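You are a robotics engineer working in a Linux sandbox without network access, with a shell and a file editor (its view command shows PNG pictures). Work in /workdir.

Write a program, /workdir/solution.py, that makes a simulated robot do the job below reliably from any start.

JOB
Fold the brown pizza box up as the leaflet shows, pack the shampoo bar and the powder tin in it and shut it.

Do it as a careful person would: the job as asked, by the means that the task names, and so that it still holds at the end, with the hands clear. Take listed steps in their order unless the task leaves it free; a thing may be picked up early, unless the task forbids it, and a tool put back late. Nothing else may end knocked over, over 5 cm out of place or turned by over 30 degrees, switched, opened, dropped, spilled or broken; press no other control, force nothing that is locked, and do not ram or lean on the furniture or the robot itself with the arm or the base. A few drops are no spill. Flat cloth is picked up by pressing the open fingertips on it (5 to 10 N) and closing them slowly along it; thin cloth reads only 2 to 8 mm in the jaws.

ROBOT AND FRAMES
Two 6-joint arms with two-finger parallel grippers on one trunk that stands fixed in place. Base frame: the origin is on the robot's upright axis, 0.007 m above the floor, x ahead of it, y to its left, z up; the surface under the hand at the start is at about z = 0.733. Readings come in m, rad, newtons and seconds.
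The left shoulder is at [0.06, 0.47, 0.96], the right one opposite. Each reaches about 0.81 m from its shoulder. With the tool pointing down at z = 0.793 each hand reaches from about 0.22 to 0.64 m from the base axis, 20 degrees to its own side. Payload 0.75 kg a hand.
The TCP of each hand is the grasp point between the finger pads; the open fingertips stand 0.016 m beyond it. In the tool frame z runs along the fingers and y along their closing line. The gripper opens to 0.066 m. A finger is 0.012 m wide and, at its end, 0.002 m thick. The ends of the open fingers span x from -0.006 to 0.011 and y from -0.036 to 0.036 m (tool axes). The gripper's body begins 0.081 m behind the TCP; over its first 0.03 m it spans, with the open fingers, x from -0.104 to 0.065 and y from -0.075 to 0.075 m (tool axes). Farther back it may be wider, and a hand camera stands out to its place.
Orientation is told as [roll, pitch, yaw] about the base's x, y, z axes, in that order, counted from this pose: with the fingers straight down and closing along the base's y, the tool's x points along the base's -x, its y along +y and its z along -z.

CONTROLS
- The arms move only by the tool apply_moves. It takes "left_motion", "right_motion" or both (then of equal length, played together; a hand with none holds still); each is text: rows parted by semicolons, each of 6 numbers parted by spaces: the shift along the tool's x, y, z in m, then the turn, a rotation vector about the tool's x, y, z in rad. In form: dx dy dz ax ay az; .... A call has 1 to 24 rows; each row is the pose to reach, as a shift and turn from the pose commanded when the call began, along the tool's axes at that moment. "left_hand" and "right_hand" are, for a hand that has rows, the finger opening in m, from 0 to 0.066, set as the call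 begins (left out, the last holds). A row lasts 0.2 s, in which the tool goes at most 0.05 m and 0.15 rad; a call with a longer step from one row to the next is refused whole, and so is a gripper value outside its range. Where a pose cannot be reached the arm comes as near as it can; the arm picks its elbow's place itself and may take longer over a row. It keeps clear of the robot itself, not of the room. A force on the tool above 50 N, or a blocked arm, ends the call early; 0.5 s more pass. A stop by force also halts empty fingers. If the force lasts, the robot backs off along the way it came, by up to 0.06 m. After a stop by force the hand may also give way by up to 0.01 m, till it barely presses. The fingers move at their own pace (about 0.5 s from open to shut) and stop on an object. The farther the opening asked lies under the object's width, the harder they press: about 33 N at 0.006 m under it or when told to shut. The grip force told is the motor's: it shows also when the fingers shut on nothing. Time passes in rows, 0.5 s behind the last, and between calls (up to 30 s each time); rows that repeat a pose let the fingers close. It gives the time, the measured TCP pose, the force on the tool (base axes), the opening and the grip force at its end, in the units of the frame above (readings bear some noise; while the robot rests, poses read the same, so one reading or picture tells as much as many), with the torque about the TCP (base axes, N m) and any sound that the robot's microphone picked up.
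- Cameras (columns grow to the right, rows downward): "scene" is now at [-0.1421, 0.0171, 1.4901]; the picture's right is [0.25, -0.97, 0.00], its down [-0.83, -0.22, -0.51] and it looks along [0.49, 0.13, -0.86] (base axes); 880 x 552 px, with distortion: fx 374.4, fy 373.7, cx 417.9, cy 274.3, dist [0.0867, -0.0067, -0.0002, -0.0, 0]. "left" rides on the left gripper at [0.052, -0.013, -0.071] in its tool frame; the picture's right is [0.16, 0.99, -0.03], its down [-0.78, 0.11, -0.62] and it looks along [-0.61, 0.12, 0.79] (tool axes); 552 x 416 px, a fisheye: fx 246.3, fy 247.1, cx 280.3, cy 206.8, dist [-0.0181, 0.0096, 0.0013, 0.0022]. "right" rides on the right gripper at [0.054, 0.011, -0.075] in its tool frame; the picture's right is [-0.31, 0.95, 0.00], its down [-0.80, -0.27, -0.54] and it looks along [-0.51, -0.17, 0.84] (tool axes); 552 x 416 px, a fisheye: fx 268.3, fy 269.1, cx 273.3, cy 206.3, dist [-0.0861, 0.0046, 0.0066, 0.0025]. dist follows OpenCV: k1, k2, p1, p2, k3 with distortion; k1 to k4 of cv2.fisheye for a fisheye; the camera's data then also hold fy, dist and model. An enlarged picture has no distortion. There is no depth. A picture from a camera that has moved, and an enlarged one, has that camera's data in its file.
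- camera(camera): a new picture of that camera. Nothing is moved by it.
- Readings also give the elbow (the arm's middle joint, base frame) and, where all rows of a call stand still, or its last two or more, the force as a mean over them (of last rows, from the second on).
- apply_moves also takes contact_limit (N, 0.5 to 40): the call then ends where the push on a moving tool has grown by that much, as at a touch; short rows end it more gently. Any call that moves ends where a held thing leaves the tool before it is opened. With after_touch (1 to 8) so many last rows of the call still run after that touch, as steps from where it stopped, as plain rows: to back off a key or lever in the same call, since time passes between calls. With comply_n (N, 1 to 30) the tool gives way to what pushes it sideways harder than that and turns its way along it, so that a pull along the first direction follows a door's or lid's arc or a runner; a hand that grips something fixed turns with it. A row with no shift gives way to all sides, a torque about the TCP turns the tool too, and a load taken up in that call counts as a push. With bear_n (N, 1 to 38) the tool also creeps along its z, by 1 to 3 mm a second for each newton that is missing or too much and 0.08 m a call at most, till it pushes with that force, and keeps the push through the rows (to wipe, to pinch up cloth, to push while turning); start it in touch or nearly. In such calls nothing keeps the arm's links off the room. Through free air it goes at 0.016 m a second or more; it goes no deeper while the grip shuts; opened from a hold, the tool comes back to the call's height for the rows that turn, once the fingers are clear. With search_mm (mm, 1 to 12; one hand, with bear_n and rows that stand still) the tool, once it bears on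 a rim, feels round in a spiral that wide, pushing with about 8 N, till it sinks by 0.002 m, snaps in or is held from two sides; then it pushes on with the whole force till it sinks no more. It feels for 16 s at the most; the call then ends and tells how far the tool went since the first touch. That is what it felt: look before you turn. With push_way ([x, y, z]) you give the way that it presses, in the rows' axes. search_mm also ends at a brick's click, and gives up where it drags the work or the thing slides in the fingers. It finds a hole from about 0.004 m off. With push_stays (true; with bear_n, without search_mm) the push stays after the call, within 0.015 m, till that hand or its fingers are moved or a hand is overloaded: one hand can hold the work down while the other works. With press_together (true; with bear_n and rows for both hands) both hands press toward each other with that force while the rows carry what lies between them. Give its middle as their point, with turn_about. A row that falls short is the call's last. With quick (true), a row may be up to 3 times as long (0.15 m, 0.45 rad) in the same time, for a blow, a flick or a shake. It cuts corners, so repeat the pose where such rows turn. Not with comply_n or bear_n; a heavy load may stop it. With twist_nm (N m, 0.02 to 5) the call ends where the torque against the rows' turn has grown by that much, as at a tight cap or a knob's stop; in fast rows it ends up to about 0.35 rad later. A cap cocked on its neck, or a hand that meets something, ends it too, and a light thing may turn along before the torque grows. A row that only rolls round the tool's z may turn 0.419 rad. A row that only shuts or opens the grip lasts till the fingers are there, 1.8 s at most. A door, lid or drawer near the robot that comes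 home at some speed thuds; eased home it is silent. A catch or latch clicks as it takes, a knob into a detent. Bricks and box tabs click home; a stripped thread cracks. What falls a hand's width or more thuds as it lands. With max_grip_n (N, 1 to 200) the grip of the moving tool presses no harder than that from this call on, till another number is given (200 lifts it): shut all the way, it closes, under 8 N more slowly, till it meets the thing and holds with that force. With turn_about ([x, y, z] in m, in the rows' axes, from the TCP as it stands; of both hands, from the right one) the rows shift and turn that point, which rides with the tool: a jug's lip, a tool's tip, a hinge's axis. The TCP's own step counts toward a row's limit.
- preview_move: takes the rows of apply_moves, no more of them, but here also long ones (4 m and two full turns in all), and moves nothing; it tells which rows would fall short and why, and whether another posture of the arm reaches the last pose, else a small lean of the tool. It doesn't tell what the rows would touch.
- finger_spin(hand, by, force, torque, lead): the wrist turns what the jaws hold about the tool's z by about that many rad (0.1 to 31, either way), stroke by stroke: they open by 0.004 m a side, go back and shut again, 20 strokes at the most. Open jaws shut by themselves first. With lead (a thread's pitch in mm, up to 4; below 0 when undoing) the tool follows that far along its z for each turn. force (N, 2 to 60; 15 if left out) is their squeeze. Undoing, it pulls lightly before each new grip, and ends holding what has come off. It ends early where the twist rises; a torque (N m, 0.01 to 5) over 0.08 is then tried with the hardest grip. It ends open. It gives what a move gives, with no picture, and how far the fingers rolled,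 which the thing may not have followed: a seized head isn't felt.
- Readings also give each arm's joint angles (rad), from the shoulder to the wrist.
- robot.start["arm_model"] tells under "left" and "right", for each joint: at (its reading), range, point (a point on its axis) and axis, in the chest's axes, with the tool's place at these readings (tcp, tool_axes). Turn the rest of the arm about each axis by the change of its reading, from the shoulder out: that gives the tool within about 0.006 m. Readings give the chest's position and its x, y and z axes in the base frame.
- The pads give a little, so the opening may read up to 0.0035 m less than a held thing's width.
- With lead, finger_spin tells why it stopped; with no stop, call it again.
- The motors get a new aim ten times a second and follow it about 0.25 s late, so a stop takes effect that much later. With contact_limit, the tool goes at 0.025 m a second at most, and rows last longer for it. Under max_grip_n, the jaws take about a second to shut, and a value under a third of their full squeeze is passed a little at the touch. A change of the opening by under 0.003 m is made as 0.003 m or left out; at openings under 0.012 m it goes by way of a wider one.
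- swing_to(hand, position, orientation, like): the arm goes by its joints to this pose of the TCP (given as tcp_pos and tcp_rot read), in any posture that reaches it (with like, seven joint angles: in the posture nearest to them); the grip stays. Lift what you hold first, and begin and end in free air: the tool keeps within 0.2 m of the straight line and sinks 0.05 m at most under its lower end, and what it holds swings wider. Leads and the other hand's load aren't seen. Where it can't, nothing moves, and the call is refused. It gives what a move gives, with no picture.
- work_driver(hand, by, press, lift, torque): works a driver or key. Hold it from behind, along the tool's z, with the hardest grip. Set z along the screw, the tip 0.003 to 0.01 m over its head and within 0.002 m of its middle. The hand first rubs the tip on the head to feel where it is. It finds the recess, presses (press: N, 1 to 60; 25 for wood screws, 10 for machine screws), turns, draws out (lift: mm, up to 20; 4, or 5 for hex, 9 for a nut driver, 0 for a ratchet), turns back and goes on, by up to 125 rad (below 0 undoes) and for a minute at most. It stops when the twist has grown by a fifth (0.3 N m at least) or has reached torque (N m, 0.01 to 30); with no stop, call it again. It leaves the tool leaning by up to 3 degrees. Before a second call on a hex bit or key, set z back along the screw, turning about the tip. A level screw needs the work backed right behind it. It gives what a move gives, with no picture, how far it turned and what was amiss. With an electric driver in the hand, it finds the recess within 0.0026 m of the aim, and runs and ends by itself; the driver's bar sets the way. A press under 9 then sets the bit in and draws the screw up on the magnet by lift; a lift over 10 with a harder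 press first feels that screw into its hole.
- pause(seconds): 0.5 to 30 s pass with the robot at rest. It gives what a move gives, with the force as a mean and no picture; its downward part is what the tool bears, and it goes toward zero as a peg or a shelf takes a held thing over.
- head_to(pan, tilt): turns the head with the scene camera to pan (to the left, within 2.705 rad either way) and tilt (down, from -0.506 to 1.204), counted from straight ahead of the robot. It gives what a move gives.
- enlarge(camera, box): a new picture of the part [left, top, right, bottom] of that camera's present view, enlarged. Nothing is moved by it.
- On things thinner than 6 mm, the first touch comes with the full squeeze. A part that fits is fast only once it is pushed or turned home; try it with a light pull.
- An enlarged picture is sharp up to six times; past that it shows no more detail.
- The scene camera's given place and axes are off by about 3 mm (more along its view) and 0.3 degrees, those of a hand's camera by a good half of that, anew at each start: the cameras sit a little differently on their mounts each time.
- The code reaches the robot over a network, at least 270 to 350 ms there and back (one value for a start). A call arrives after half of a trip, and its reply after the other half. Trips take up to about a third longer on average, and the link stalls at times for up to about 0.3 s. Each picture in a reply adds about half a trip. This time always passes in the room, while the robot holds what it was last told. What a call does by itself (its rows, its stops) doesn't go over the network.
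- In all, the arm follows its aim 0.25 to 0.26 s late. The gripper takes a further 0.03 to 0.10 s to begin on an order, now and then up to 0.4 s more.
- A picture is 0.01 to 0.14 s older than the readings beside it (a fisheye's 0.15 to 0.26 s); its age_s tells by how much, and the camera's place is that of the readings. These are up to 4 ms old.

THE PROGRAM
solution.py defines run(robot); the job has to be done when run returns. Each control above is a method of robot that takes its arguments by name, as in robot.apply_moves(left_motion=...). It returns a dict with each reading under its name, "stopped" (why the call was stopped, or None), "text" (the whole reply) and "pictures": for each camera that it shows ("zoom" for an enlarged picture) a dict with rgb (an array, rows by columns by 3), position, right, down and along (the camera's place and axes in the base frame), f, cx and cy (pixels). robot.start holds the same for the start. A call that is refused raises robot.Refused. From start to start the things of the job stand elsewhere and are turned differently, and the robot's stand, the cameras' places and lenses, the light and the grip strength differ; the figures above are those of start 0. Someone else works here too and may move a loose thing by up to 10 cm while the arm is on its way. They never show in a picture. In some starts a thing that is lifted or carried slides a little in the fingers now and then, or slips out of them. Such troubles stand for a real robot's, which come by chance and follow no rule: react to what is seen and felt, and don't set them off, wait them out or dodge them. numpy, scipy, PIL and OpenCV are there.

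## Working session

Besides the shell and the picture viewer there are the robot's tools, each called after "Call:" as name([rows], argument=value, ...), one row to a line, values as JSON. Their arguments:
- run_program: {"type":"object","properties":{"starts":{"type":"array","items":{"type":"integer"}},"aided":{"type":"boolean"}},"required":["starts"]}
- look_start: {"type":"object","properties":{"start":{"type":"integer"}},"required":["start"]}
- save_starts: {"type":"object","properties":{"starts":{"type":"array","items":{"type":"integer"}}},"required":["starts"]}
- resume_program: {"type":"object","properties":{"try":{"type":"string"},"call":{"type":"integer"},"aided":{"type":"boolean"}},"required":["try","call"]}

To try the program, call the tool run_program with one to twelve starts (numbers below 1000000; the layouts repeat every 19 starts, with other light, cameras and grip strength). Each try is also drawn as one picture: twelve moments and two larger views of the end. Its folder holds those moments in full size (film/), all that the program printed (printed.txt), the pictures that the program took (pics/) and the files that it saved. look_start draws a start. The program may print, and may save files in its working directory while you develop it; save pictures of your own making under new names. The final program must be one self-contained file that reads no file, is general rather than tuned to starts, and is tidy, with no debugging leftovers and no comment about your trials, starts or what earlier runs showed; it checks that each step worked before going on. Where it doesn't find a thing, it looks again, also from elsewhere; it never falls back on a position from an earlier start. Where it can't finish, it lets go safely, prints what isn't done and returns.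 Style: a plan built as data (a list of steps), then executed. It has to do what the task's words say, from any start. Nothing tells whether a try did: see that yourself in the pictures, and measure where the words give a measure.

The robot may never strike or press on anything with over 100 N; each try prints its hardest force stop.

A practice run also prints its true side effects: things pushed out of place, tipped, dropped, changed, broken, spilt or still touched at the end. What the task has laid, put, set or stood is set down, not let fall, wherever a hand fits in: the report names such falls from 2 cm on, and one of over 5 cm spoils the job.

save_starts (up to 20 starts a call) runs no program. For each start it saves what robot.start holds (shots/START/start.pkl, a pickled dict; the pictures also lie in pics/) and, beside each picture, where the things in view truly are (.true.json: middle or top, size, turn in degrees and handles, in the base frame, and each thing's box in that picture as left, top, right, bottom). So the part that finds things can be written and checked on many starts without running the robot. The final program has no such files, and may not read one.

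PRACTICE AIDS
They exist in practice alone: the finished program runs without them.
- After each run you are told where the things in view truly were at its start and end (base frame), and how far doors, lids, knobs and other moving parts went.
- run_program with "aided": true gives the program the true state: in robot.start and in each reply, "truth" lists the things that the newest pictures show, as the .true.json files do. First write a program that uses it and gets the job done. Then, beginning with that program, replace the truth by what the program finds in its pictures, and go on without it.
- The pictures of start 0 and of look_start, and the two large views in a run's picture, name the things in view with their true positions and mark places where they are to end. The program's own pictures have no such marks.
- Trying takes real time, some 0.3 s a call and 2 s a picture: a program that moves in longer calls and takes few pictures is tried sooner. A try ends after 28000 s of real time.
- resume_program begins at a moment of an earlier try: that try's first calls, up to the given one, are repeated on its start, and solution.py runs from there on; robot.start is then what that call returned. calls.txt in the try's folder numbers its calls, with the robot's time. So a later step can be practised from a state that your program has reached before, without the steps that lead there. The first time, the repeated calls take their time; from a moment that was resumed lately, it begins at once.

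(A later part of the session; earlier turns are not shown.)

```bash
cd /workdir && wc -l src/*.py && cat src/60_fold.py
```

```text
  123 src/10_geometry.py
  296 src/20_robot.py
  121 src/30_box.py
  217 src/40_vision.py
   90 src/45_goods_vision.py
  214 src/50_job.py
  712 src/60_fold.py
  147 src/70_pack.py
  134 src/90_plan.py
 2054 total
# ------------------------------------------------------------------------------ room to work in
# A stand is where on the bench the box is best worked on. It tells where along the box's y the
# work lies, the best x, y and heading for that point, how much of a departure from each matters
# alike, and how much free bench the work needs toward the far side, the front and the back.

Stand = namedtuple('Stand', 'focus best tolerance reach')
FLAT_STAND = Stand(0, (390, -160, 0), (30, 70, 20), (140, 185, 70))
SIDE_STAND = Stand(-92, (398, -277, 3), (10, 45, 9), (126, 195, 85))
EAR_STAND = Stand(0, (362, -185, 3), (12, 30, 6), (122, 197, 50))
ROLLING_STAND = Stand(0, (372, -188, 3), (10, 25, 7), (135, 110, 50))
WING_STAND = Stand(0, (378, -45, 4), (7, 45, 3), (124, 104, 85))
PACKING_STAND = Stand(0, (368, -45, 3), (10, 38, 6), (153, 104, 155))
OFF_PLATE_STAND = Stand(0, (368, -45, 3), (10, 38, 4), (110, 104, 155))
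NOTCH, NOTCH_MOUTH, BLANK_MIDDLE = np.array([(97, -134, 0), (116, -144, 0), (0, -60, 0)])


def clutter(job):
    """Points on the outlines of all else that is on the bench, and of the bench itself.

    Those that the box has come to hide beyond its far side or front are kept from the last look.
    """
    middle, reach = np.array([440, -180, job.level(0)]), np.array([201, 480])
    view = job.close_up_around(middle, reach)
    x, y, _ = carry(inverse(job.box.place), job.clutter).T
    hidden = veiled(job.box, view, job.clutter, middle[2]) & (x + np.maximum(y, 0) > 40)
    return np.vstack([outlines(job.box, view, middle, reach, 0, 3), job.clutter[hidden]])


def misfit(job, stand, place):
    """How far a pose is from a stand, and how deep it takes box and hands into the clutter."""
    far, front, back = stand.reach
    room = half_planes(np.array([(-95, front), (far - 35, front), (far, front - 60),
                                 (far, -340), (80, -340), (-95, -back)]))
    depths = (room[2] - carry(inverse(place), job.clutter)[:, :2] @ room[:2]).min(axis=1)
    spot = np.r_[carry(place, stand.focus * Y)[:2], heading(place[:, 0])]
    return (depths.max(initial=0) / 5) ** 2 + np.sum(((spot - stand.best) / stand.tolerance) ** 2)


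def stand_place(job, stand):
    """The pose nearest to a stand at which the box and the hands keep clear of the clutter."""
    steps = np.mgrid[-1.5:2.1:0.5, -5:1.1:0.25, -2.5:2.6:0.5].reshape(3, -1).T
    return min((pose((x, y, job.level(0)), turn(angle * Z)) @ pose(-stand.focus * Y)
                for x, y, angle in stand.best + stand.tolerance * steps),
               key=lambda place: misfit(job, stand, place))


def pin(job, arm, point, axes, force, opening=WIDE_OPEN):
    """Holds the box down by setting both fingertips on one of its points."""
    place = job.box.at(point, axes)
    if arm.push.any() and np.linalg.norm(difference(arm.aim, place)[:3]) < 6:
        arm.move(rows=3)
        return
    unpin(job, arm)
    arm.hop(shifted(place, 25 * Z), job.level(OVER_WALLS), opening)
    place = job.look().at(point, axes)
    arm.move(shifted(place, 25 * Z), shifted(place, 8 * Z), place, stride=8)
    arm.move(push=-force * Z, rows=4)
    if point[2] == CARD:
        arm.gauge()
        arm.move()


def unpin(job, arm):
    if arm.push.any():
        arm.move(push=NO_PUSH, rows=3)
        arm.move(shifted(arm.aim, 6 * Z), job.lifted(arm.aim), stride=15, rows=2)


def clear_view(job):
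    for arm in job.arms:
        unpin(job, arm)
        if arm.aim[2, 3] < job.level(230):
            arm.travel(job.lifted(arm.aim, 230))
        arm.park()


def choose_goal(job, stand):
    clear_view(job)
    job.look()
    job.clutter = clutter(job)
    job.stand, job.goal = stand, stand_place(job, stand)


def crowding(job, place):
    """How deep the clutter reaches into the room that a hand needs at the box's far side."""
    from_hand = np.abs(carry(inverse(place), job.clutter)[:, :2] - (105, -35))
    return np.sort(np.r_[np.full(10, -np.inf), ((50, 95) - from_hand).min(axis=1)])[-10]


def strain(job, place):
    """Above zero if a blank's far side is too far off or too crowded to be pried up."""
    overreach = job.right.stretch(place @ pose((100, 0, 60), upright(0, 0, 90))) - 565
    return max(overreach, crowding(job, place))


def towed(place, shift, steps=6):
    """Where a blank ends that is drawn along by its notch: it swings round as it trails."""
    for _ in range(steps):
        notch, middle = carry(place, [NOTCH, BLANK_MIDDLE])
        swing = np.cross(notch - middle, shift / steps) / (np.sum((notch - middle) ** 2) + 135 ** 2)
        place = shifted(swung(notch, np.degrees(swing)) @ place, shift / steps)
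    return place


def tow_blank(job):
    """Hooks the fingers between the far wing and ear and draws the far side within reach."""
    arm = job.right

    def cost(shift):
        place = towed(job.box.place, shift)
        overreach = arm.stretch(pose(carry(place, NOTCH), leaning(azimuth, 8))) - 570
        return misfit(job, FLAT_STAND, place) + max(0, strain(job, place) / 4 + 5, overreach) ** 2

    for slack in (0, 4, 8, 12):
        choose_goal(job, FLAT_STAND)
        if strain(job, job.box.place) < slack:
            return
        azimuth = heading(arm.shoulder - carry(job.box.place, NOTCH))
        axes = arm.roomiest([leaning(azimuth, lean) for lean in (8, 16, 24, 32)],
                            carry(job.box.place, [NOTCH_MOUTH]))
        arm.hop(pose(carry(job.box.place, NOTCH_MOUTH + 25 * Z), axes), job.level(OVER_WALLS), 0)
        mouth, notch = (pose(point, axes) for point in carry(job.look().place, [NOTCH_MOUTH, NOTCH]))
        shift = min((job.box.way(turn(angle * Z) @ X) * length
                     for angle in range(150, 271, 10) for length in range(20, 161, 14)), key=cost)
        arm.move(shifted(mouth, 25 * Z), shifted(mouth, 6 * Z), mouth, stride=8)
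        arm.move(notch, push=2 * unit(notch[:3, 3] - mouth[:3, 3]) - 2.5 * Z, rows=5)
        arm.move(push=2.5 * (unit(shift) - Z), rows=2)
        arm.move(pose(notch[:3, 3] + shift, leaning(azimuth, 8)), stride=8)
        job.box = job.box.moved(towed(job.box.place, shift))
        unpin(job, arm)


def take_wall(job, grasp, flare=(0, 0, 0)):
    """The right hand grips a wall from above, whose top may lean out by twice the flare."""
    arm, wide = job.right, shifted(grasp, flare)
    arm.hop(job.lifted(job.box.place @ wide, 68), job.box.outline()[:, 2].max() + 30, 50)
    place = job.look().place
    arm.move(job.lifted(place @ wide, 68), place @ wide, stride=15)
    arm.grip_card(place @ grasp, rows=5)


def leave_wall(job):
    job.right.move(grip=44, push=NO_PUSH, rows=3)
    job.right.move(job.lifted(job.right.aim))


def at_goal(job, slack=1):
    miss = difference(job.goal, job.look().place)
    return np.linalg.norm(miss[:2]) < 9 * slack and abs(miss[5]) < 3.5 * slack


def take_side(job, side, tilt=0, spin=90):
    """The right hand grips a raised side; returns its pose in the box's axes."""
    grasp = pose((SIDES[side] * HALF_WIDTH, -35 - tilt, 13), upright(0, tilt, spin))
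    take_wall(job, grasp, 7 * SIDES[side] * X)
    return grasp


def bring_to_goal(job, grasp):
    job.right.move(job.goal @ grasp, stride=10, swivel=2)
    job.box = job.box.moved(job.goal)


def slide_box(job, stand):
    """Slides the box to a stand by a raised side, unless it stands well enough already."""
    if job.stand == stand and at_goal(job, slack=1.7):
        return
    choose_goal(job, stand)
    for slack in (1, 1, 1.4, 2, 3):
        if at_goal(job, slack) or misfit(job, stand, job.box.place) < 1.3:
            return
        place = job.box.place
        awkward = place[0, 3] > 425 or max(crowding(job, place), crowding(job, job.goal)) > 34
        side = 'near' if awkward and job.box.angles['near side'] > 60 else 'far'
        bring_to_goal(job, take_side(job, side))
        leave_wall(job)
    raise Trouble('the box does not stay where it is put')


# ------------------------------------------------------------------------------ sides and ears
# A pry suits a side that rests below some angle. It tells where along the crease the jaws bite,
# how far beyond it the inner fingertip is set down and comes to rest, and the forces at work.

Pry = namedtuple('Pry', 'below along landing out touch force bite narrowest')
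PRIES = (Pry(14, -92, -4, 3, 8, 22, 20, 34), Pry(30, 0, -7, -6, 12, 12, 10, 30),
         Pry(180, 0, -7, -6, 10, 10, 16, 0))


def astride(box, panel, out, height, lean, opening):
    """The pose of jaws across the crease of a side, from the place of their inner fingertip.

    That tip is `out` beyond the crease and the hand leans outward by `lean`. Where it would come
    into line with the forearm, it also leans along the crease.
    """
    point, axis = CREASES[panel]
    outward, tilt = np.cross(Z, axis), turn(-lean * axis)
    bearing = heading(HALF_WIDTH * X - carry(inverse(box.place), SHOULDERS['right']))
    skew = np.clip(0.66 * (27 - bearing), 0, 22) * panel.startswith('far')
    inner = outward * (point @ outward + out) + (height + 5.5 * sin(skew)) * Z
    return box.at(inner + tilt @ outward * opening / 2, tilt @ upright(0, skew, 90))


def as_felt(box, arm):
    """The box, shifted by as much as the hand that pins it has come to rest beside its aim."""
    return box.moved(shifted(box.place, arm.miss * (1, 1, 0)))


def pry(job, panel, lean):
    """Bends a lying side a little further up; tells whether the jaws have shut on its faces.

    One fingertip pins the card at the crease while the other bites the free edge and rocks
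    upward. A flat side needs a hard bite, so the first tip then sits in the slit beside an ear.
    """
    arm, angle = job.right, job.box.angles[panel]
    _, along, landing, out, touch, force, bite, narrowest = next(
        stage for stage in PRIES if angle < stage.below)
    box, span = job.box.moved(job.box.at(along * Y)), WALL * cos(min(angle, 70)) - out - 1
    wide = span + 8 + out - landing
    arm.move(*(astride(box, panel, landing, height + WALL * sin(angle), lean, wide)
               for height in (24, 12)), grip=wide, stride=15, rows=2)
    arm.move(astride(box, panel, landing, 12, lean, wide), stride=15)
    arm.move(astride(box, panel, landing, CARD, lean, wide), stride=3)
    arm.move(push=-touch * Z, rows=3)
    arm.gauge()
    if narrowest:
        arm.move(astride(box, panel, out, CARD, lean, span), grip=narrowest, squeeze=4 + bite / 5,
                 rows=7)
        box, span = as_felt(box, arm), arm.opening
        arm.move(astride(box, panel, out, CARD, lean, span), push=-force * Z, rows=2)
    arm.move(astride(box, panel, out, CARD, lean, span if narrowest else span / 2),
             grip=narrowest, squeeze=bite, rows=3 if narrowest else 6)
    if arm.opening > 12:
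        span, leans = arm.opening, np.linspace(lean, -42, 24)
        arm.move(*(astride(box, panel, out, CARD, lean, span) for lean in leans),
                 push=-min(force, 14) * Z)
        lean = leans[-1] + 9
        arm.move(astride(box, panel, out, CARD, lean, arm.opening), push=-8 * Z, rows=3)
    if 0.6 < arm.opening < 12:
        return True
    span = arm.opening + 4
    arm.move(astride(box, panel, out, CARD, lean, span), grip=span, push=NO_PUSH, rows=2)
    arm.move(shifted(arm.aim, 8 * Z), rows=2)
    arm.move(astride(box, panel, -6, 55, 0, wide), grip=wide, rows=6)
    return False


def raise_side(job, side):
    """Pries a side off the table until it can be gripped, and bends it past upright."""
    arm, panel = job.right, f'{side} side'
    arm.hop(astride(job.look(), panel, -6, 60, 0, 60), job.level(OVER_WALLS), WIDE_OPEN)
    for lean in (2, 3, 3.7, 2.5, 1.5, 3.3, 1, 4.3, 2, 2.5, 3):
        flat = job.look({panel: (0, 110)}).angles[panel] < 8
        if pry(job, panel, lean if flat else 0):
            break
    else:
        raise Trouble('it does not come off the table')
    arm.move(astride(job.box, panel, -4, 4, 0, CARD), push=-5 * Z, rows=3)
    job.expect({panel: 90})
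    box = job.look({panel: (0, 120)})
    arm.grip_card(astride(box, panel, -1.5, 4, 0, CARD), rows=4)
    arm.move(astride(box, panel, -3, 4, -41, CARD), swivel=3)
    arm.move(astride(box, panel, -1.5, 5, 5, CARD), push=NO_PUSH, swivel=4.5)
    arm.move(astride(box, panel, -15, 8, 0, 44), grip=44, rows=3)
    arm.move(job.lifted(arm.aim))
    job.expect({panel: 68})


def bend_over(arm, box, panel, angles, most_lean, most_force):
    """With its jaws astride a half-raised panel, the hand bends it through the given angles.

    One fingertip pins the card to the table beside the crease while the other does the bending.
    The hand always goes back the way it came, lest the panel jam between its fingers.
    """
    width, inside, force = np.ptp(PANELS[panel].outline[:, 0]), 38, 16

    def bend(angle):
        lean = np.interp(angle, (76, 88, 109), (3, 16, most_lean))
        out, up, _ = turn((angle - lean) * Z) @ (width, -1.5, 0) + turn(-lean * Z) @ (inside, -1.5, 0)
        opening = max(out - 0.087 * up,
                      (inside * sin(angle) + 1.5 * cos(angle) + 1.5) / sin(angle - lean))
        arm.move(astride(box, panel, -inside, CARD, -lean, opening), grip=opening - 2.5,
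                 push=-force * Z, rows=3)

    arm.move(*(astride(box, panel, -inside, height, -3, WIDE_OPEN) for height in (9, CARD)), rows=3)
    arm.move(push=-force * Z, rows=3)
    box = as_felt(box, arm)
    try:
        for reached in angles:
            force = np.clip(force + 28 - np.linalg.norm(arm.told('contact_force')), 6, most_force)
            bend(reached)
    finally:
        force = min(force, 12)
        for angle in np.linspace(reached - 9, 78, 5):
            bend(angle)
    arm.move(astride(box, panel, -inside, 8, 0, 60), grip=60, push=NO_PUSH, rows=2)


def crease_side(job, side):
    """Bends a side so far over the base that it springs back to upright."""
    arm, panel = job.right, f'{side} side'
    arm.hop(astride(job.box, panel, -33, 70, 0, WIDE_OPEN), job.level(OVER_WALLS), WIDE_OPEN)
    box = job.look()
    arm.move(*(astride(box, panel, -33, height, 0, WIDE_OPEN) for height in (70, 14)), stride=15)
    bend_over(arm, box, panel, np.linspace(78, 138 + 3 * SIDES[side], 7), 47, 20)
    arm.move(astride(box, panel, -28, OVER_WALLS, 0, 60))
    job.expect({panel: 80})


def hold_blank(job, across):
    """The left hand holds the blank down by its front edge, to one side of the middle."""
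    point = np.array([28 if across > 0 else -40, 166, CARD])
    azimuths = heading(job.box.way(Y)) + np.array([0, -8, 8, -16, 16])
    axes = job.left.roomiest([leaning(azimuth, 38) for azimuth in azimuths],
                             carry(job.box.place, [point - 30 * Z, point + 25 * Z]))
    pin(job, job.left, point, job.box.place[:3, :3].T @ axes, 16, 56)
< truncated lines 327-386 >
...), job.level(OVER_WALLS), opening)
    start = job.look().place
    held = right.aim
    right.move(shifted(held, 14 * Z), rows=3)
    left.move(scoop((-50, 194, 40)), scoop((-50, 192, 8)))
    left.move(scoop((-50, 188, 1.5)), rows=3)
    left.move(scoop((-50, 164, 1.5)), stride=5)
    job.link.play(Stroke(left, [scoop(on_inner_wall(15, 8, 32))]), Stroke(right, [held], -4 * Z),
                  stride=6)
    left.move(*(scoop(on_inner_wall(*stage)) for stage in ((28, 10, 30), (45, 10, 26))), stride=8)
    places = [start @ nudge(difference(start, goal) * share) for share in (0.4, 0.75, 1, 1)]
    job.link.play(Stroke(left, [scoop(on_inner_wall(wall, 10, 26), place)
                                for wall, place in zip((58, 70, 82, 90), places)]),
                  Stroke(right, [place @ inverse(start) @ held for place in places]),
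                  stride=7, swivel=1.7)
    job.box = job.box.moved(goal).folded({'front wall': 45})
    left.move(scoop((-50, 105, 95)), scoop((-50, 135, 120)), stride=12)
    leave_wall(job)


def change_sides(job):
    """The right hand holds each side upright in turn, so that its ear slips in under the fold."""
    job.expect({'front wall': 90, 'roll': max(40, job.box.angles['roll']), 'far front ear': 104,
                'near front ear': 90, 'near side': 84, 'far side': 82})
    leave_wall(job)
    take_side(job, 'far', *CLEAR_OF_FRONT)
    job.right.move(push=-4 * Z, rows=2)


def turn_over(job):
    """The left hand turns the inner wall over the ears and holds it down there."""
    left, wall, roll = job.left, job.box.angles['front wall'], job.box.angles['roll']

    def finger(wall, roll, reach=33, short=0):
        overhang = (46 - reach) * max(0, cos(wall + 2 * roll))
        return job.box.at(on_inner_wall(wall, roll, reach) + (-5, overhang + short, 0),
                          leaning(np.interp(wall, (55, 90), (92, 130)), 35))

    def press(inward, down):
        left.move(finger(90, max(roll + 15, 45), 28), push=-3 * Z, stride=5)
        left.move(shifted(left.aim, job.box.way((0, -inward, -down))), push=-4 * Z, rows=4)

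    start, end = (wall, roll, 33 - roll / 2), (90, max(roll + 8, 12), 33 - roll / 2)
    left.hop(job.lifted(finger(*start, 25), 115), job.level(130), 0)
    left.move(finger(*start, 25), stride=15)
    job.bends['roll'] = 90
    left.move(*(finger(*stage, 3) for stage in np.linspace(start, end, 10)), stride=10)
    left.move(finger(90, max(roll + 10, 28), 34), push=job.box.way((0, -2, -1)), stride=5)
    press(0, 4)
    change_sides(job)
    left.move(finger(90, max(roll + 10, 38), 28), push=NO_PUSH, rows=4)
    press(6, 10)


def catch_fold(job):
    """The left hand takes a wall astride that was turned over before, and rights and holds it."""
    left, wall, axes = job.left, job.box.angles['front wall'], leaning(120, 35, 84)

    def saddle(angle, up, opening, short=0):
        frame = Box(np.eye(4)).folded({'front wall': angle}).frames()['front wall']
        outer_tip = carry(frame, (-62, HALF_LENGTH + up, -CARD / 2 - short))
        return job.box.at(outer_tip - axes[:, 1] * opening / 2, axes)

    left.hop(saddle(wall, 75, WIDE_OPEN, 12), job.level(130), WIDE_OPEN)
    left.move(saddle(wall, 36, WIDE_OPEN, 8),
              *(saddle(angle, 36, WIDE_OPEN) for angle in np.linspace(wall, 84, 6)), stride=8)
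    left.move(saddle(86, 36, 44), grip=44, rows=3)
    left.move(saddle(87, 26, 44), push=-3 * Z, stride=5)
    change_sides(job)
    left.move(saddle(78, 36, 44), push=NO_PUSH, rows=4)
    left.move(saddle(90, 30, 44), saddle(90, 18, 44), push=-4 * Z, stride=4)


def loose_front(job):
    """The ranges of the front's creases as long as it is not locked."""
    return {'front wall': (15, 92), 'roll': (0, job.bends.get('roll', 3))}


def roll_front(job):
    """Gets the left hand to hold the front wall upright with its inner wall over the ears."""
    job.stand, job.goal = ROLLING_STAND, stand_place(job, ROLLING_STAND)
    bring_to_goal(job, take_side(job, 'near', *CLEAR_OF_FRONT))
    job.right.move(push=-4 * Z, rows=2)
    job.expect({'near side': 90})
    rolled = job.look(loose_front(job)).angles['roll'] > 40
    (catch_fold if rolled else turn_over)(job)
    job.expect({'front wall': 88, 'roll': 54, 'far front ear': 90, 'near front ear': 90,
                'near side': 90, 'far side': 89})
    leave_wall(job)


def lock_front(job):
    """The right hand squeezes the rolled wall together; the left presses its tabs home.

    The jaws shut on a slant, which lifts the tabs over the floor instead of wedging them on it.
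    """
    left, right = job.left, job.right

    def clamp(y, height, lean=0):
        return job.box.at((45, y, height), upright(14, lean, 0))

    def on_top(height, lean):
        return job.box.at((-52, 58, height), leaning(141 - heading(job.box.way(X)) / 2, lean))

    right.hop(clamp(10, OVER_WALLS, -10), job.level(OVER_WALLS), 54)
    if job.look({'front wall': (30, 90)}).angles['front wall'] < 65:
        raise Trouble('the wall has slipped from the left hand')
    flattest = next((lean for lean in range(48, 38, -1) if plate_gap(on_top(44, lean)) > 10), 38)
    right.move(clamp(71, 80, 12))
    right.move(clamp(71, 42, 12), stride=7)
    right.move(clamp(62, 33, 8), grip=33, rows=4)
    right.move(clamp(63, 26), rows=3)
    left.move(job.lifted(left.aim, 76), on_top(72, flattest), push=NO_PUSH, stride=10)
    left.move(on_top(49, flattest), grip=0, stride=6)
    for slant, first, meanwhile, last in ((6, 18, 10, 26), (8, 25, 20, 31), (10, 30, 4, 34)):
        left.move(push=-first * Z, rows=3)
        right.move(clamp(66, 11, -slant), grip=27, push=-2 * Z, rows=4)
        right.move(clamp(69, 11, -slant), grip=20, rows=3)
        left.move(push=-meanwhile * Z, rows=2)
        right.move(clamp(73, 13, 2), grip=0, push=NO_PUSH, rows=8)
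        if 5 < right.opening < 12:
            right.move(clamp(73, 12), grip=0, squeeze=8, push=-7 * Z, rows=3)
            left.move(push=-last * Z, rows=8)
        if job.link.clicks >= TABS:
            break
    leave_wall(job)
    left.move(push=-28 * Z, rows=12)
    unpin(job, left)
    clear_view(job)


def front_angles(wall, roll, sides):
    return {'front wall': wall, 'roll': roll,
            **{f'{side} {part}': sides for side in SIDES for part in ('side', 'front ear')}}


def front_locked(job):
    """A check that both tabs have clicked and that the front wall stays upright by itself."""
    shut = front_angles(90, 90, 89)
    sprung = front_angles(KEPT_BEND * 90, KEPT_BEND * job.bends.get('roll', 3), 79)
    if job.link.clicks < TABS:
        job.expect(sprung)
        job.look({**loose_front(job), **{f'{side} side': (70, 92) for side in SIDES}})
        return False
    job.expect(shut)
    seen, view = job.look({'front wall': (15, 92), 'roll': (50, 90)}), job.box_view()
    holds = seen.angles['front wall'] > 73 or support(seen.folded(shut), view) > support(seen, view)
    job.expect(shut if holds else sprung)
    job.link.clicks *= holds
    return holds


def raise_back_wall(job):
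    """Holding the front wall, tips the box up onto its back wall and down again."""
    arm, grasp = job.right, pose((0, 73, 18), upright(0, 0, 0))
    take_wall(job, grasp)
    bring_to_goal(job, grasp)
    tipped = [job.box.place @ swung((0, -HALF_LENGTH, CARD / 2), angle * X) @ grasp
              for angle in np.linspace(0, 93, 24)]
    arm.move(*tipped, push=-4 * Z)
    arm.move(*tipped[::-1], push=NO_PUSH)
    job.expect({'back wall': 33, 'lid': 3})
    leave_wall(job)
    clear_view(job)


# -------------------------------------------------------------------------------------- the lid

def brace(job):
    """The left hand holds the box down by the top of its front wall."""
    if not job.left.push.any():
        pin(job, job.left, (0, 66, 51), upright(0, 50, -90), 18)


def behind_lid(job, target, opening):
    """Brings the right hand round the raised lid to a pose behind it."""
    arm, box = job.right, job.box
    if carry(inverse(box.place), arm.aim[:3, 3])[1] > -140 or arm.aim[2, 3] > job.level(250):
        arm.travel(job.lifted(arm.aim, 250), box.at((-40, -320, 250), upright(0, -40, 0)))
    edge = carry(inverse(box.place) @ box.frames()['lid'], (0, FLAP_CREASE - 45, 0))[1] - 35
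    ends = [shifted(place, box.way(Y) * min(0, edge - carry(inverse(box.place), place[:3, 3])[1]))
            for place in (arm.aim, target)]
    arm.travel(*ends, target, grip=opening)
    arm.settle()


def fold_lid_panel(job, panel, point, slant, lifts, top):
    """Grips a wing or the flap by its faces and bends it over, with the lid at the given lifts."""
    arm, back = job.right, np.array([sin(slant), -cos(slant), 0])

    def grasp(lift, angle, short=0):
        frame = job.box.folded({'back wall': lift, panel: angle}).frames()[panel]
        return frame @ pose(np.r_[point, 0] + short * back, pointing(-back, Z))

    def sweep(start, end, count):
        arm.move(*(grasp(*stage) for stage in np.linspace(start, end, count)), swivel=7.5)

    brace(job)
    rest, start = job.box.angles['back wall'], job.box.angles[panel]
    low = max(rest, 38)
    behind_lid(job, with_axes(grasp(rest, start, 55), grasp(low, start)), 50)
    rest = job.look().angles['back wall']
    arm.move(*(with_axes(grasp(rest, start, short), grasp(low, start)) for short in (55, 0)),
             stride=15)
    arm.grip_card(grasp(low, start), squeeze=15, rows=7)
    sweep((low, start), (lifts[0] or low, start), 10)
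    sweep((lifts[0] or low, start), (lifts[1], top), 22)
    sweep((lifts[1], top), (rest + 3, top / 2), 14)
    arm.move(grip=34, rows=3)
    arm.move(grasp(rest + 3, top / 2, 60 if panel == 'flap' else 110))
    job.expect({panel: top / 2})


def crease_wing(job, side):
    """Presses the lid to the table and bends a wing so far that it springs back to upright."""
    arm, panel, radius = job.right, f'{side} wing', 130

    def under_hand(lift):
        return job.box.moved(job.box.at(-(HALF_LENGTH + radius * cos(lift)) * Y))

    def over_lid(lift, height=12):
        return astride(under_hand(lift), panel, -31, radius * sin(lift) + height, 0, WIDE_OPEN)

    brace(job)
    arm.hop(over_lid(job.box.angles['back wall'], 70), job.box.outline()[:, 2].max() + 45, WIDE_OPEN)
    lifts = np.linspace(job.look().angles['back wall'], 0, 5)
    top = job.overbend(panel, 167 + 2 * SIDES[side])
    arm.move(over_lid(lifts[0], 70), *map(over_lid, lifts), stride=15)
    bend_over(arm, under_hand(0), panel, np.linspace(58, top, 11), 30, 24 + 4 * SIDES[side])
    arm.move(over_lid(0, OVER_WALLS))
    job.expect({panel: 90, 'back wall': 2, 'lid': 0})


def lid_frames(box, swing, flap=0):
    """The panels' frames with the lid swung by an angle from lying flat: 180 is shut."""
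    wall = min(swing, 90)
    return box.folded({'back wall': wall, 'lid': swing - wall, 'flap': flap}).frames()


def crease_lid(job):
    """Pushes the lid over from behind, after which it stands about upright."""
    arm, spin = job.right, 90 + 1.4 * min(0, heading(job.box.way(X)))

    def push(swing, short=0):
        off = CARD / 2 + np.interp(swing, (60, 100, 180), (5, 3, 1)) + short
        point = carry(lid_frames(job.box, swing)['lid'], (0, LID_CREASE - 95, -off))
        return pose(point, job.box.way(upright(0, -np.interp(swing, (50, 180), (80, 10)), spin)))

    brace(job)
    start = job.box.angles['back wall'] + job.box.angles['lid']
    behind_lid(job, push(start, 14), 60)
    job.look()
    arm.move(*map(push, np.linspace(start - 2, 152, 24)))
    arm.move(*map(push, np.linspace(152, 70, 17)))
    job.expect({'back wall': 48, 'lid': 28})


def at_front(job, y, height):
    return job.box.at((0, y, height), upright(0, 55, -90))


def lid_swing(box):
    return box.angles['back wall'] + box.angles['lid']


def flap_inside(box):
    swing = lid_swing(box)
    return swing > 167 and box.angles['flap'] > np.interp(swing, (170, 177), (64, 45))


def tuck_flap(job):
    """The right hand brings back wall and lid over while the left tucks the flap in."""
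    left, right = job.left, job.right

    def straddle(swing, short=0):
        behind = job.box.at((0, -80, 35))[:3, 3]
        line = carry(lid_frames(job.box, swing)['lid'],
                     np.linspace((0, LID_CREASE - 20, -2.5), (0, LID_CREASE - 70, -2.5), 200))
        on_lid = line[np.abs(np.linalg.norm(line - behind, axis=1) - 60).argmin()]
        axes = pointing(np.cross(on_lid - behind, job.box.way(X)), on_lid - behind)
        return pose((behind + on_lid) / 2 - short * job.box.way(Y), axes)

    def on_flap(swing, flap):
        point = carry(lid_frames(job.box, swing, flap)['flap'], (0, FLAP_CREASE - 20, -3.5))
        return with_axes(pose(point), at_front(job, 0, 0))

    if flap_inside(job.box):
        return
    brace(job)
    right.travel(straddle(125, 80), grip=60)
    right.settle()
    job.look()
    right.move(straddle(125, 50), *map(straddle, np.linspace(125, 155, 8)), stride=8)
    left.move(push=NO_PUSH, rows=3)
    left.move(at_front(job, 80, 58))
    for bend in (118, 126, 134):
        left.move(at_front(job, 120, 65), at_front(job, 120, 125))
        job.expect({'back wall': 88, 'lid': 60})
        box = job.look({'lid': (30, 95), 'flap': (-20, 92)})
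        if flap_inside(box):
            return
        if lid_swing(box) < 138:
            raise Trouble('the lid is caught on a wall')
        lag, bends = np.clip(155 - lid_swing(box), 0, 14), np.linspace(24, bend, 12)
        ajar, swings = 159 - lag / 2, np.linspace(155, 167 + lag, 10)
        left.move(shifted(on_flap(ajar, bends[0]), 10 * Z))
        left.move(*(on_flap(ajar, flap) for flap in bends), push=job.box.way((0, -2.5, -1)))
        job.link.play(Stroke(left, [on_flap(swing, bend) for swing in np.linspace(ajar, 169, 10)]),
                      Stroke(right, list(map(straddle, swings)), job.box.way((0, 3, -2))))
        left.move(at_front(job, 90, 68), push=NO_PUSH, stride=6)
        right.move(push=-2 * Z)
        left.move(at_front(job, 125, 85))
        job.expect({'back wall': 87, 'lid': 82, 'flap': 92})
        if flap_inside(job.look({'flap': (0, 92)})):
            return
        right.move(*map(straddle, swings[::-1]), push=NO_PUSH)
    raise Trouble('the flap does not go in')


def press_lid(job):
    """Presses the lid home and gives its creases time to take the new shape."""
    left, right = job.left, job.right
    left.hop(at_front(job, 50, 92), job.level(100), WIDE_OPEN)
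    left.move(at_front(job, 52, 54), stride=6)
    left.move(push=-8 * Z, rows=4)
    if right.push.any():
        right.move(right.aim @ pose(-60 * Z), push=NO_PUSH)
    job.link.call('pause', seconds=10)
    clear_view(job)
    job.expect({crease: 90 for crease in job.box.angles if crease})


def stays_shut(job):
    job.link.call('pause', seconds=10)
    box = job.look({'lid': (20, 100), 'back wall': (40, 90), 'flap': (-25, 90)})
    return lid_swing(box) > 176 and flap_inside(box)
```

```bash
cd /workdir && cat src/90_plan.py && cat ed.py && cat mk.py
```

```text
# ------------------------------------------------------------------------------------- the plan
# A step is tried until its check passes. If it never does, work goes back to the step named in
# `setback`, and from there on whatever no longer passes its check is done again.

Step = namedtuple('Step', 'name action arguments check prepare tries setback',
                  defaults=[None, 4, None])
MOST_SETBACKS = 4


def blank_found(job):
    return job.box is not None


def calibrated(job):
    return job.calibrated


def folded_to(crease, least, span=(0, 115), others=()):
    """A check that a crease, looked for within a span of angles, rests at no less than one."""
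    return lambda job: job.look({**dict(others), crease: span}).angles[crease] >= least


def side_upright(side):
    return folded_to(f'{side} side', 72, (45, 110), {f'{side} {end} ear': (-45, 4) for end in ENDS})


def ear_in(side, end):
    return folded_to(f'{side} {end} ear', 62, (-45, 115), {f'{side} side': (66, 96)})


def standing_at(stand):
    return lambda job: slide_box(job, stand)


FRONT_CHECK = Step('see that the front wall holds', clear_view, (), front_locked,
                   tries=1, setback='roll and lock the front wall')
PLAN = [
    Step('find the flat box', find_blank, (), blank_found),
    Step('calibrate on it', calibrate, (), calibrated),
    Step('raise the far side', raise_side, ('far',), folded_to('far side', 52), tow_blank),
    Step('crease the far side', crease_side, ('far',), side_upright('far'),
         standing_at(SIDE_STAND)),
    Step('raise the near side', raise_side, ('near',), folded_to('near side', 52),
         standing_at(SIDE_STAND)),
    Step('crease the near side', crease_side, ('near',), side_upright('near'),
         standing_at(SIDE_STAND)),
    *(Step(f'fold the {side} {end} ear in', fold_ear, (side, end, tilt),
           ear_in(side, end), standing_at(EAR_STAND))
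      for side, end, tilt in (('far', 'front', 6), ('far', 'back', 0),
                              ('near', 'front', -18), ('near', 'back', 0))),
    Step('raise the front wall', raise_front, (), folded_to('front wall', 28, (0, 100)),
         standing_at(EAR_STAND)),
    Step('roll and lock the front wall', lock_front, (), front_locked, roll_front),
    Step('raise the back wall', raise_back_wall, (), folded_to('back wall', 22, (0, 70))),
    FRONT_CHECK,
    Step('fold the near wing', fold_lid_panel, ('near wing', (-104, -228), -5, (90, 90), 108),
         folded_to('near wing', 40), standing_at(WING_STAND)),
    Step('fold the far wing', fold_lid_panel, ('far wing', (104, -228), 5, (65, 65), 108),
         folded_to('far wing', 35), standing_at(PACKING_STAND)),
    *(Step(f'crease the {side} wing', crease_wing, (side,), folded_to(f'{side} wing', 85),
           standing_at(stand), tries=6)
      for side, stand in (('far', PACKING_STAND), ('near', OFF_PLATE_STAND))),
    Step('raise the back wall anew', raise_back_wall, (), folded_to('back wall', 22, (0, 70)),
         clear_view),
    FRONT_CHECK,
    Step('fold the flap', fold_lid_panel, ('flap', (0, -286), 0, (None, 20), 119),
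         folded_to('flap', 45), standing_at(PACKING_STAND)),
    FRONT_CHECK._replace(prepare=standing_at(PACKING_STAND)),
    *(Step(f'pack the {name}', pack, (name,), packed(name), tries=6) for name in GOODS),
    Step('crease the lid', crease_lid, (), folded_to('lid', 23, (0, 70)),
         standing_at(PACKING_STAND)),
    Step('shut the lid', press_lid, (), stays_shut, tuck_flap, tries=3),
]


def let_go(job):
    """Both hands release what they hold and draw back from it, as far as they will go."""
    def widening(arm):
        return min(36, WIDE_OPEN - arm.opening) if arm.opening > 0.6 else 0

    def ease_off(arm):
        spread = widening(arm) / 2 * abs(arm.aim[2, 1])
        arm.move(shifted(arm.aim, (3 + spread) * Z), push=NO_PUSH, rows=3)

    def release(arm):
        arm.move(grip=max(0, arm.opening + widening(arm)), rows=3)

    def draw_back(arm):
        arm.travel(shifted(arm.aim @ pose(-50 * Z), 25 * Z))

    def rise(arm):
        arm.travel(job.lifted(arm.aim, 200))

    for arm in (job.right, job.left):
        low = job.box is not None and arm.aim[2, 3] < job.level(250)
        for stage in [ease_off, release, draw_back, rise] * int(low) + [Arm.unwind, Arm.settle]:
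            with contextlib.suppress(Trouble):
                stage(arm)


def perform(job, step, begun):
    """Does a step until its check passes. One that was begun before may be done already."""
    for _ in range(step.tries):
        before = job.box
        try:
            if begun and step.check(job):
                return True
            if step.prepare:
                step.prepare(job)
            step.action(job, *step.arguments)
            if step.check(job):
                return True
            print(f'Trying to {step.name}: the check did not pass.')
        except (Trouble, ValueError, cv2.error) as trouble:
            print(f'Trying to {step.name}: {trouble}.')
            let_go(job)
            job.box, begun = before and job.box.folded(before.angles), True
    return False


def run(robot):
    job, names = Job(robot), [step.name for step in PLAN]
    index = furthest = setbacks = 0
    while index < len(PLAN):
        step, furthest = PLAN[index], max(index, furthest)
        if perform(job, step, begun=index < furthest):
            index += 1
        elif step.setback and setbacks < MOST_SETBACKS:
            index, setbacks = names.index(step.setback), setbacks + 1
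        else:
            let_go(job)
            print('Not done:', '; '.join(names[index:]) + '.')
            return
    print('The box is folded, packed and shut.')
import glob
def rep(a,b,n=1):
    hits=[f for f in sorted(glob.glob('/workdir/src/*.py')) if a in open(f).read()]
    c=sum(open(f).read().count(a) for f in hits)
    if c!=n: print('!! FOUND',c,'times:',a[:70]); return
    for f in hits:
        s=open(f).read().replace(a,b); open(f,'w').write(s)
def fn(name,text):
    import re
    for f in sorted(glob.glob('/workdir/src/*.py')):
        s=open(f).read(); m=re.search(r'^( *)(def|class) '+name+r'\b.*\n((\1 +.*)?\n)*',s,re.M)
        if m:
            body=m[0].rstrip('\n'); end=m.start()+len(body)
            open(f,'w').write(s[:m.start()]+text.strip('\n')+s[end:] if text else s[:m.start()]+s[m.end():]); return
    print('!! no',name)
# python mk.py [until=..] [try=045_start4,045_start5 first=.. as=..] [extra=file]
import sys,glob,pickle
A=dict(a.split('=',1) for a in sys.argv[1:]); s=''.join(open(f).read() for f in sorted(glob.glob('/workdir/src/*.py'))); st={}
if 'final' not in A:
    for t in A['try'].split(',') if 'try' in A else []:
        t,_,own=t.partition(':')
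        S=pickle.load(open(f"/workdir/runs/{t}/state.pkl",'rb')); first=[k for k in S if k.startswith(own or A['first'])][0]; b=pickle.loads(S[first])
        print(t,'resume at call',b[5]); st[round(b[3]['time_s'],1)]=(A.get('as',first),S[first])
    s+=open('/workdir/dev/tail.py').read()+(open(A['extra']).read() if 'extra' in A else '')+f"\nUNTIL={A.get('until')!r}\nSAVED={st!r}\n"+(f"PLAN=[s._replace(tries={A['tries']}) for s in PLAN]\n" if 'tries' in A else '')
open('/workdir/solution.py','w').write(s); compile(s,'s','exec')
```

```bash
cd /workdir && cp dev/final_093.py solution.py && sed -n 305,390p src/60_fold.py
```

```text
    arm.move(astride(box, panel, -28, OVER_WALLS, 0, 60))
    job.expect({panel: 80})


def hold_blank(job, across):
    """The left hand holds the blank down by its front edge, to one side of the middle."""
    point = np.array([28 if across > 0 else -40, 166, CARD])
    azimuths = heading(job.box.way(Y)) + np.array([0, -8, 8, -16, 16])
    axes = job.left.roomiest([leaning(azimuth, 38) for azimuth in azimuths],
                             carry(job.box.place, [point - 30 * Z, point + 25 * Z]))
    pin(job, job.left, point, job.box.place[:3, :3].T @ axes, 16, 56)


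def fold_ear(job, side, end, tilt):
    """Grips an ear from above and turns it so far in that it springs back to a right angle.

    The hand is tilted along the ear by as much as keeps it clear of the other hand.
    """
    arm, panel, across, along = job.right, f'{side} {end} ear', SIDES[side], ENDS[end]

    def grasp(angle, height=28):
        outward = np.array([-across * sin(angle), along * cos(angle), 0])
        return job.box.at((across * HALF_WIDTH, along * EAR_CREASE, height) + 42 * outward,
                          turn(heading(-across * outward) * Z) @ upright(tilt, 0, 0))

    start = job.box.angles[panel]
    arm.travel(with_axes(job.box.at((0, -30, OVER_WALLS)), arm.aim))
    hold_blank(job, -across)
    arm.travel(with_axes(arm.aim, grasp(start)))
    arm.hop(grasp(start, 64), job.level(64), 44)
    job.look()
    top = job.overbend(panel, 155)
    arm.move(grasp(start, 64), grasp(start), stride=15)
    arm.grip_card(squeeze=12, rows=6)
    arm.move(*map(grasp, np.linspace(start, top, 24)), swivel=7.5)
    arm.move(*map(grasp, np.linspace(top, 92, 11)), swivel=7.5)
    arm.move(grip=30, rows=3)
    arm.move(grasp(100, 64))
    job.expect({panel: 85})


# ------------------------------------------------------------------------ front and back walls

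TABS = 2
CLEAR_OF_FRONT = (-22, -90)


def on_inner_wall(wall, roll, reach):
    """A point on the outside of the inner wall, near its near end and `reach` from its crease."""
    frame = Box(np.eye(4)).folded({'front wall': wall, 'roll': roll}).frames()['inner wall']
    return carry(frame, (-50, ROLL_CREASE + reach, -CARD / 2))


def raise_front(job):
    """The right hand tips the blank by its near side; the left gets under the front wall.

    As the wall comes up, the box is slid toward the left hand into the room that this frees.
    """
    left, right, opening = job.left, job.right, 34
    goal = stand_place(job, ROLLING_STAND)
    axes = left.roomiest([leaning(azimuth, 42, 90) for azimuth in (90, 82, 75, 100, 110)],
                         np.linspace(carry(job.box.place, (-50, 180, 10)),
                                     carry(goal, (-50, 50, 80)), 8))

    def scoop(point, place=None):
        place = job.box.place if place is None else place
        return pose(carry(place, point) - axes[:, 1] * opening / 2, axes)

    unpin(job, left)
    take_side(job, 'near', *CLEAR_OF_FRONT)
    left.hop(scoop((-50, 200, 40)), job.level(OVER_WALLS), opening)
    start = job.look().place
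    held = right.aim
    right.move(shifted(held, 14 * Z), rows=3)
    left.move(scoop((-50, 194, 40)), scoop((-50, 192, 8)))
    left.move(scoop((-50, 188, 1.5)), rows=3)
    left.move(scoop((-50, 164, 1.5)), stride=5)
    job.link.play(Stroke(left, [scoop(on_inner_wall(15, 8, 32))]), Stroke(right, [held], -4 * Z),
                  stride=6)
    left.move(*(scoop(on_inner_wall(*stage)) for stage in ((28, 10, 30), (45, 10, 26))), stride=8)
    places = [start @ nudge(difference(start, goal) * share) for share in (0.4, 0.75, 1, 1)]
    job.link.play(Stroke(left, [scoop(on_inner_wall(wall, 10, 26), place)
                                for wall, place in zip((58, 70, 82, 90), places)]),
                  Stroke(right, [place @ inverse(start) @ held for place in places]),
                  stride=7, swivel=1.7)
    job.box = job.box.moved(goal).folded({'front wall': 45})
```

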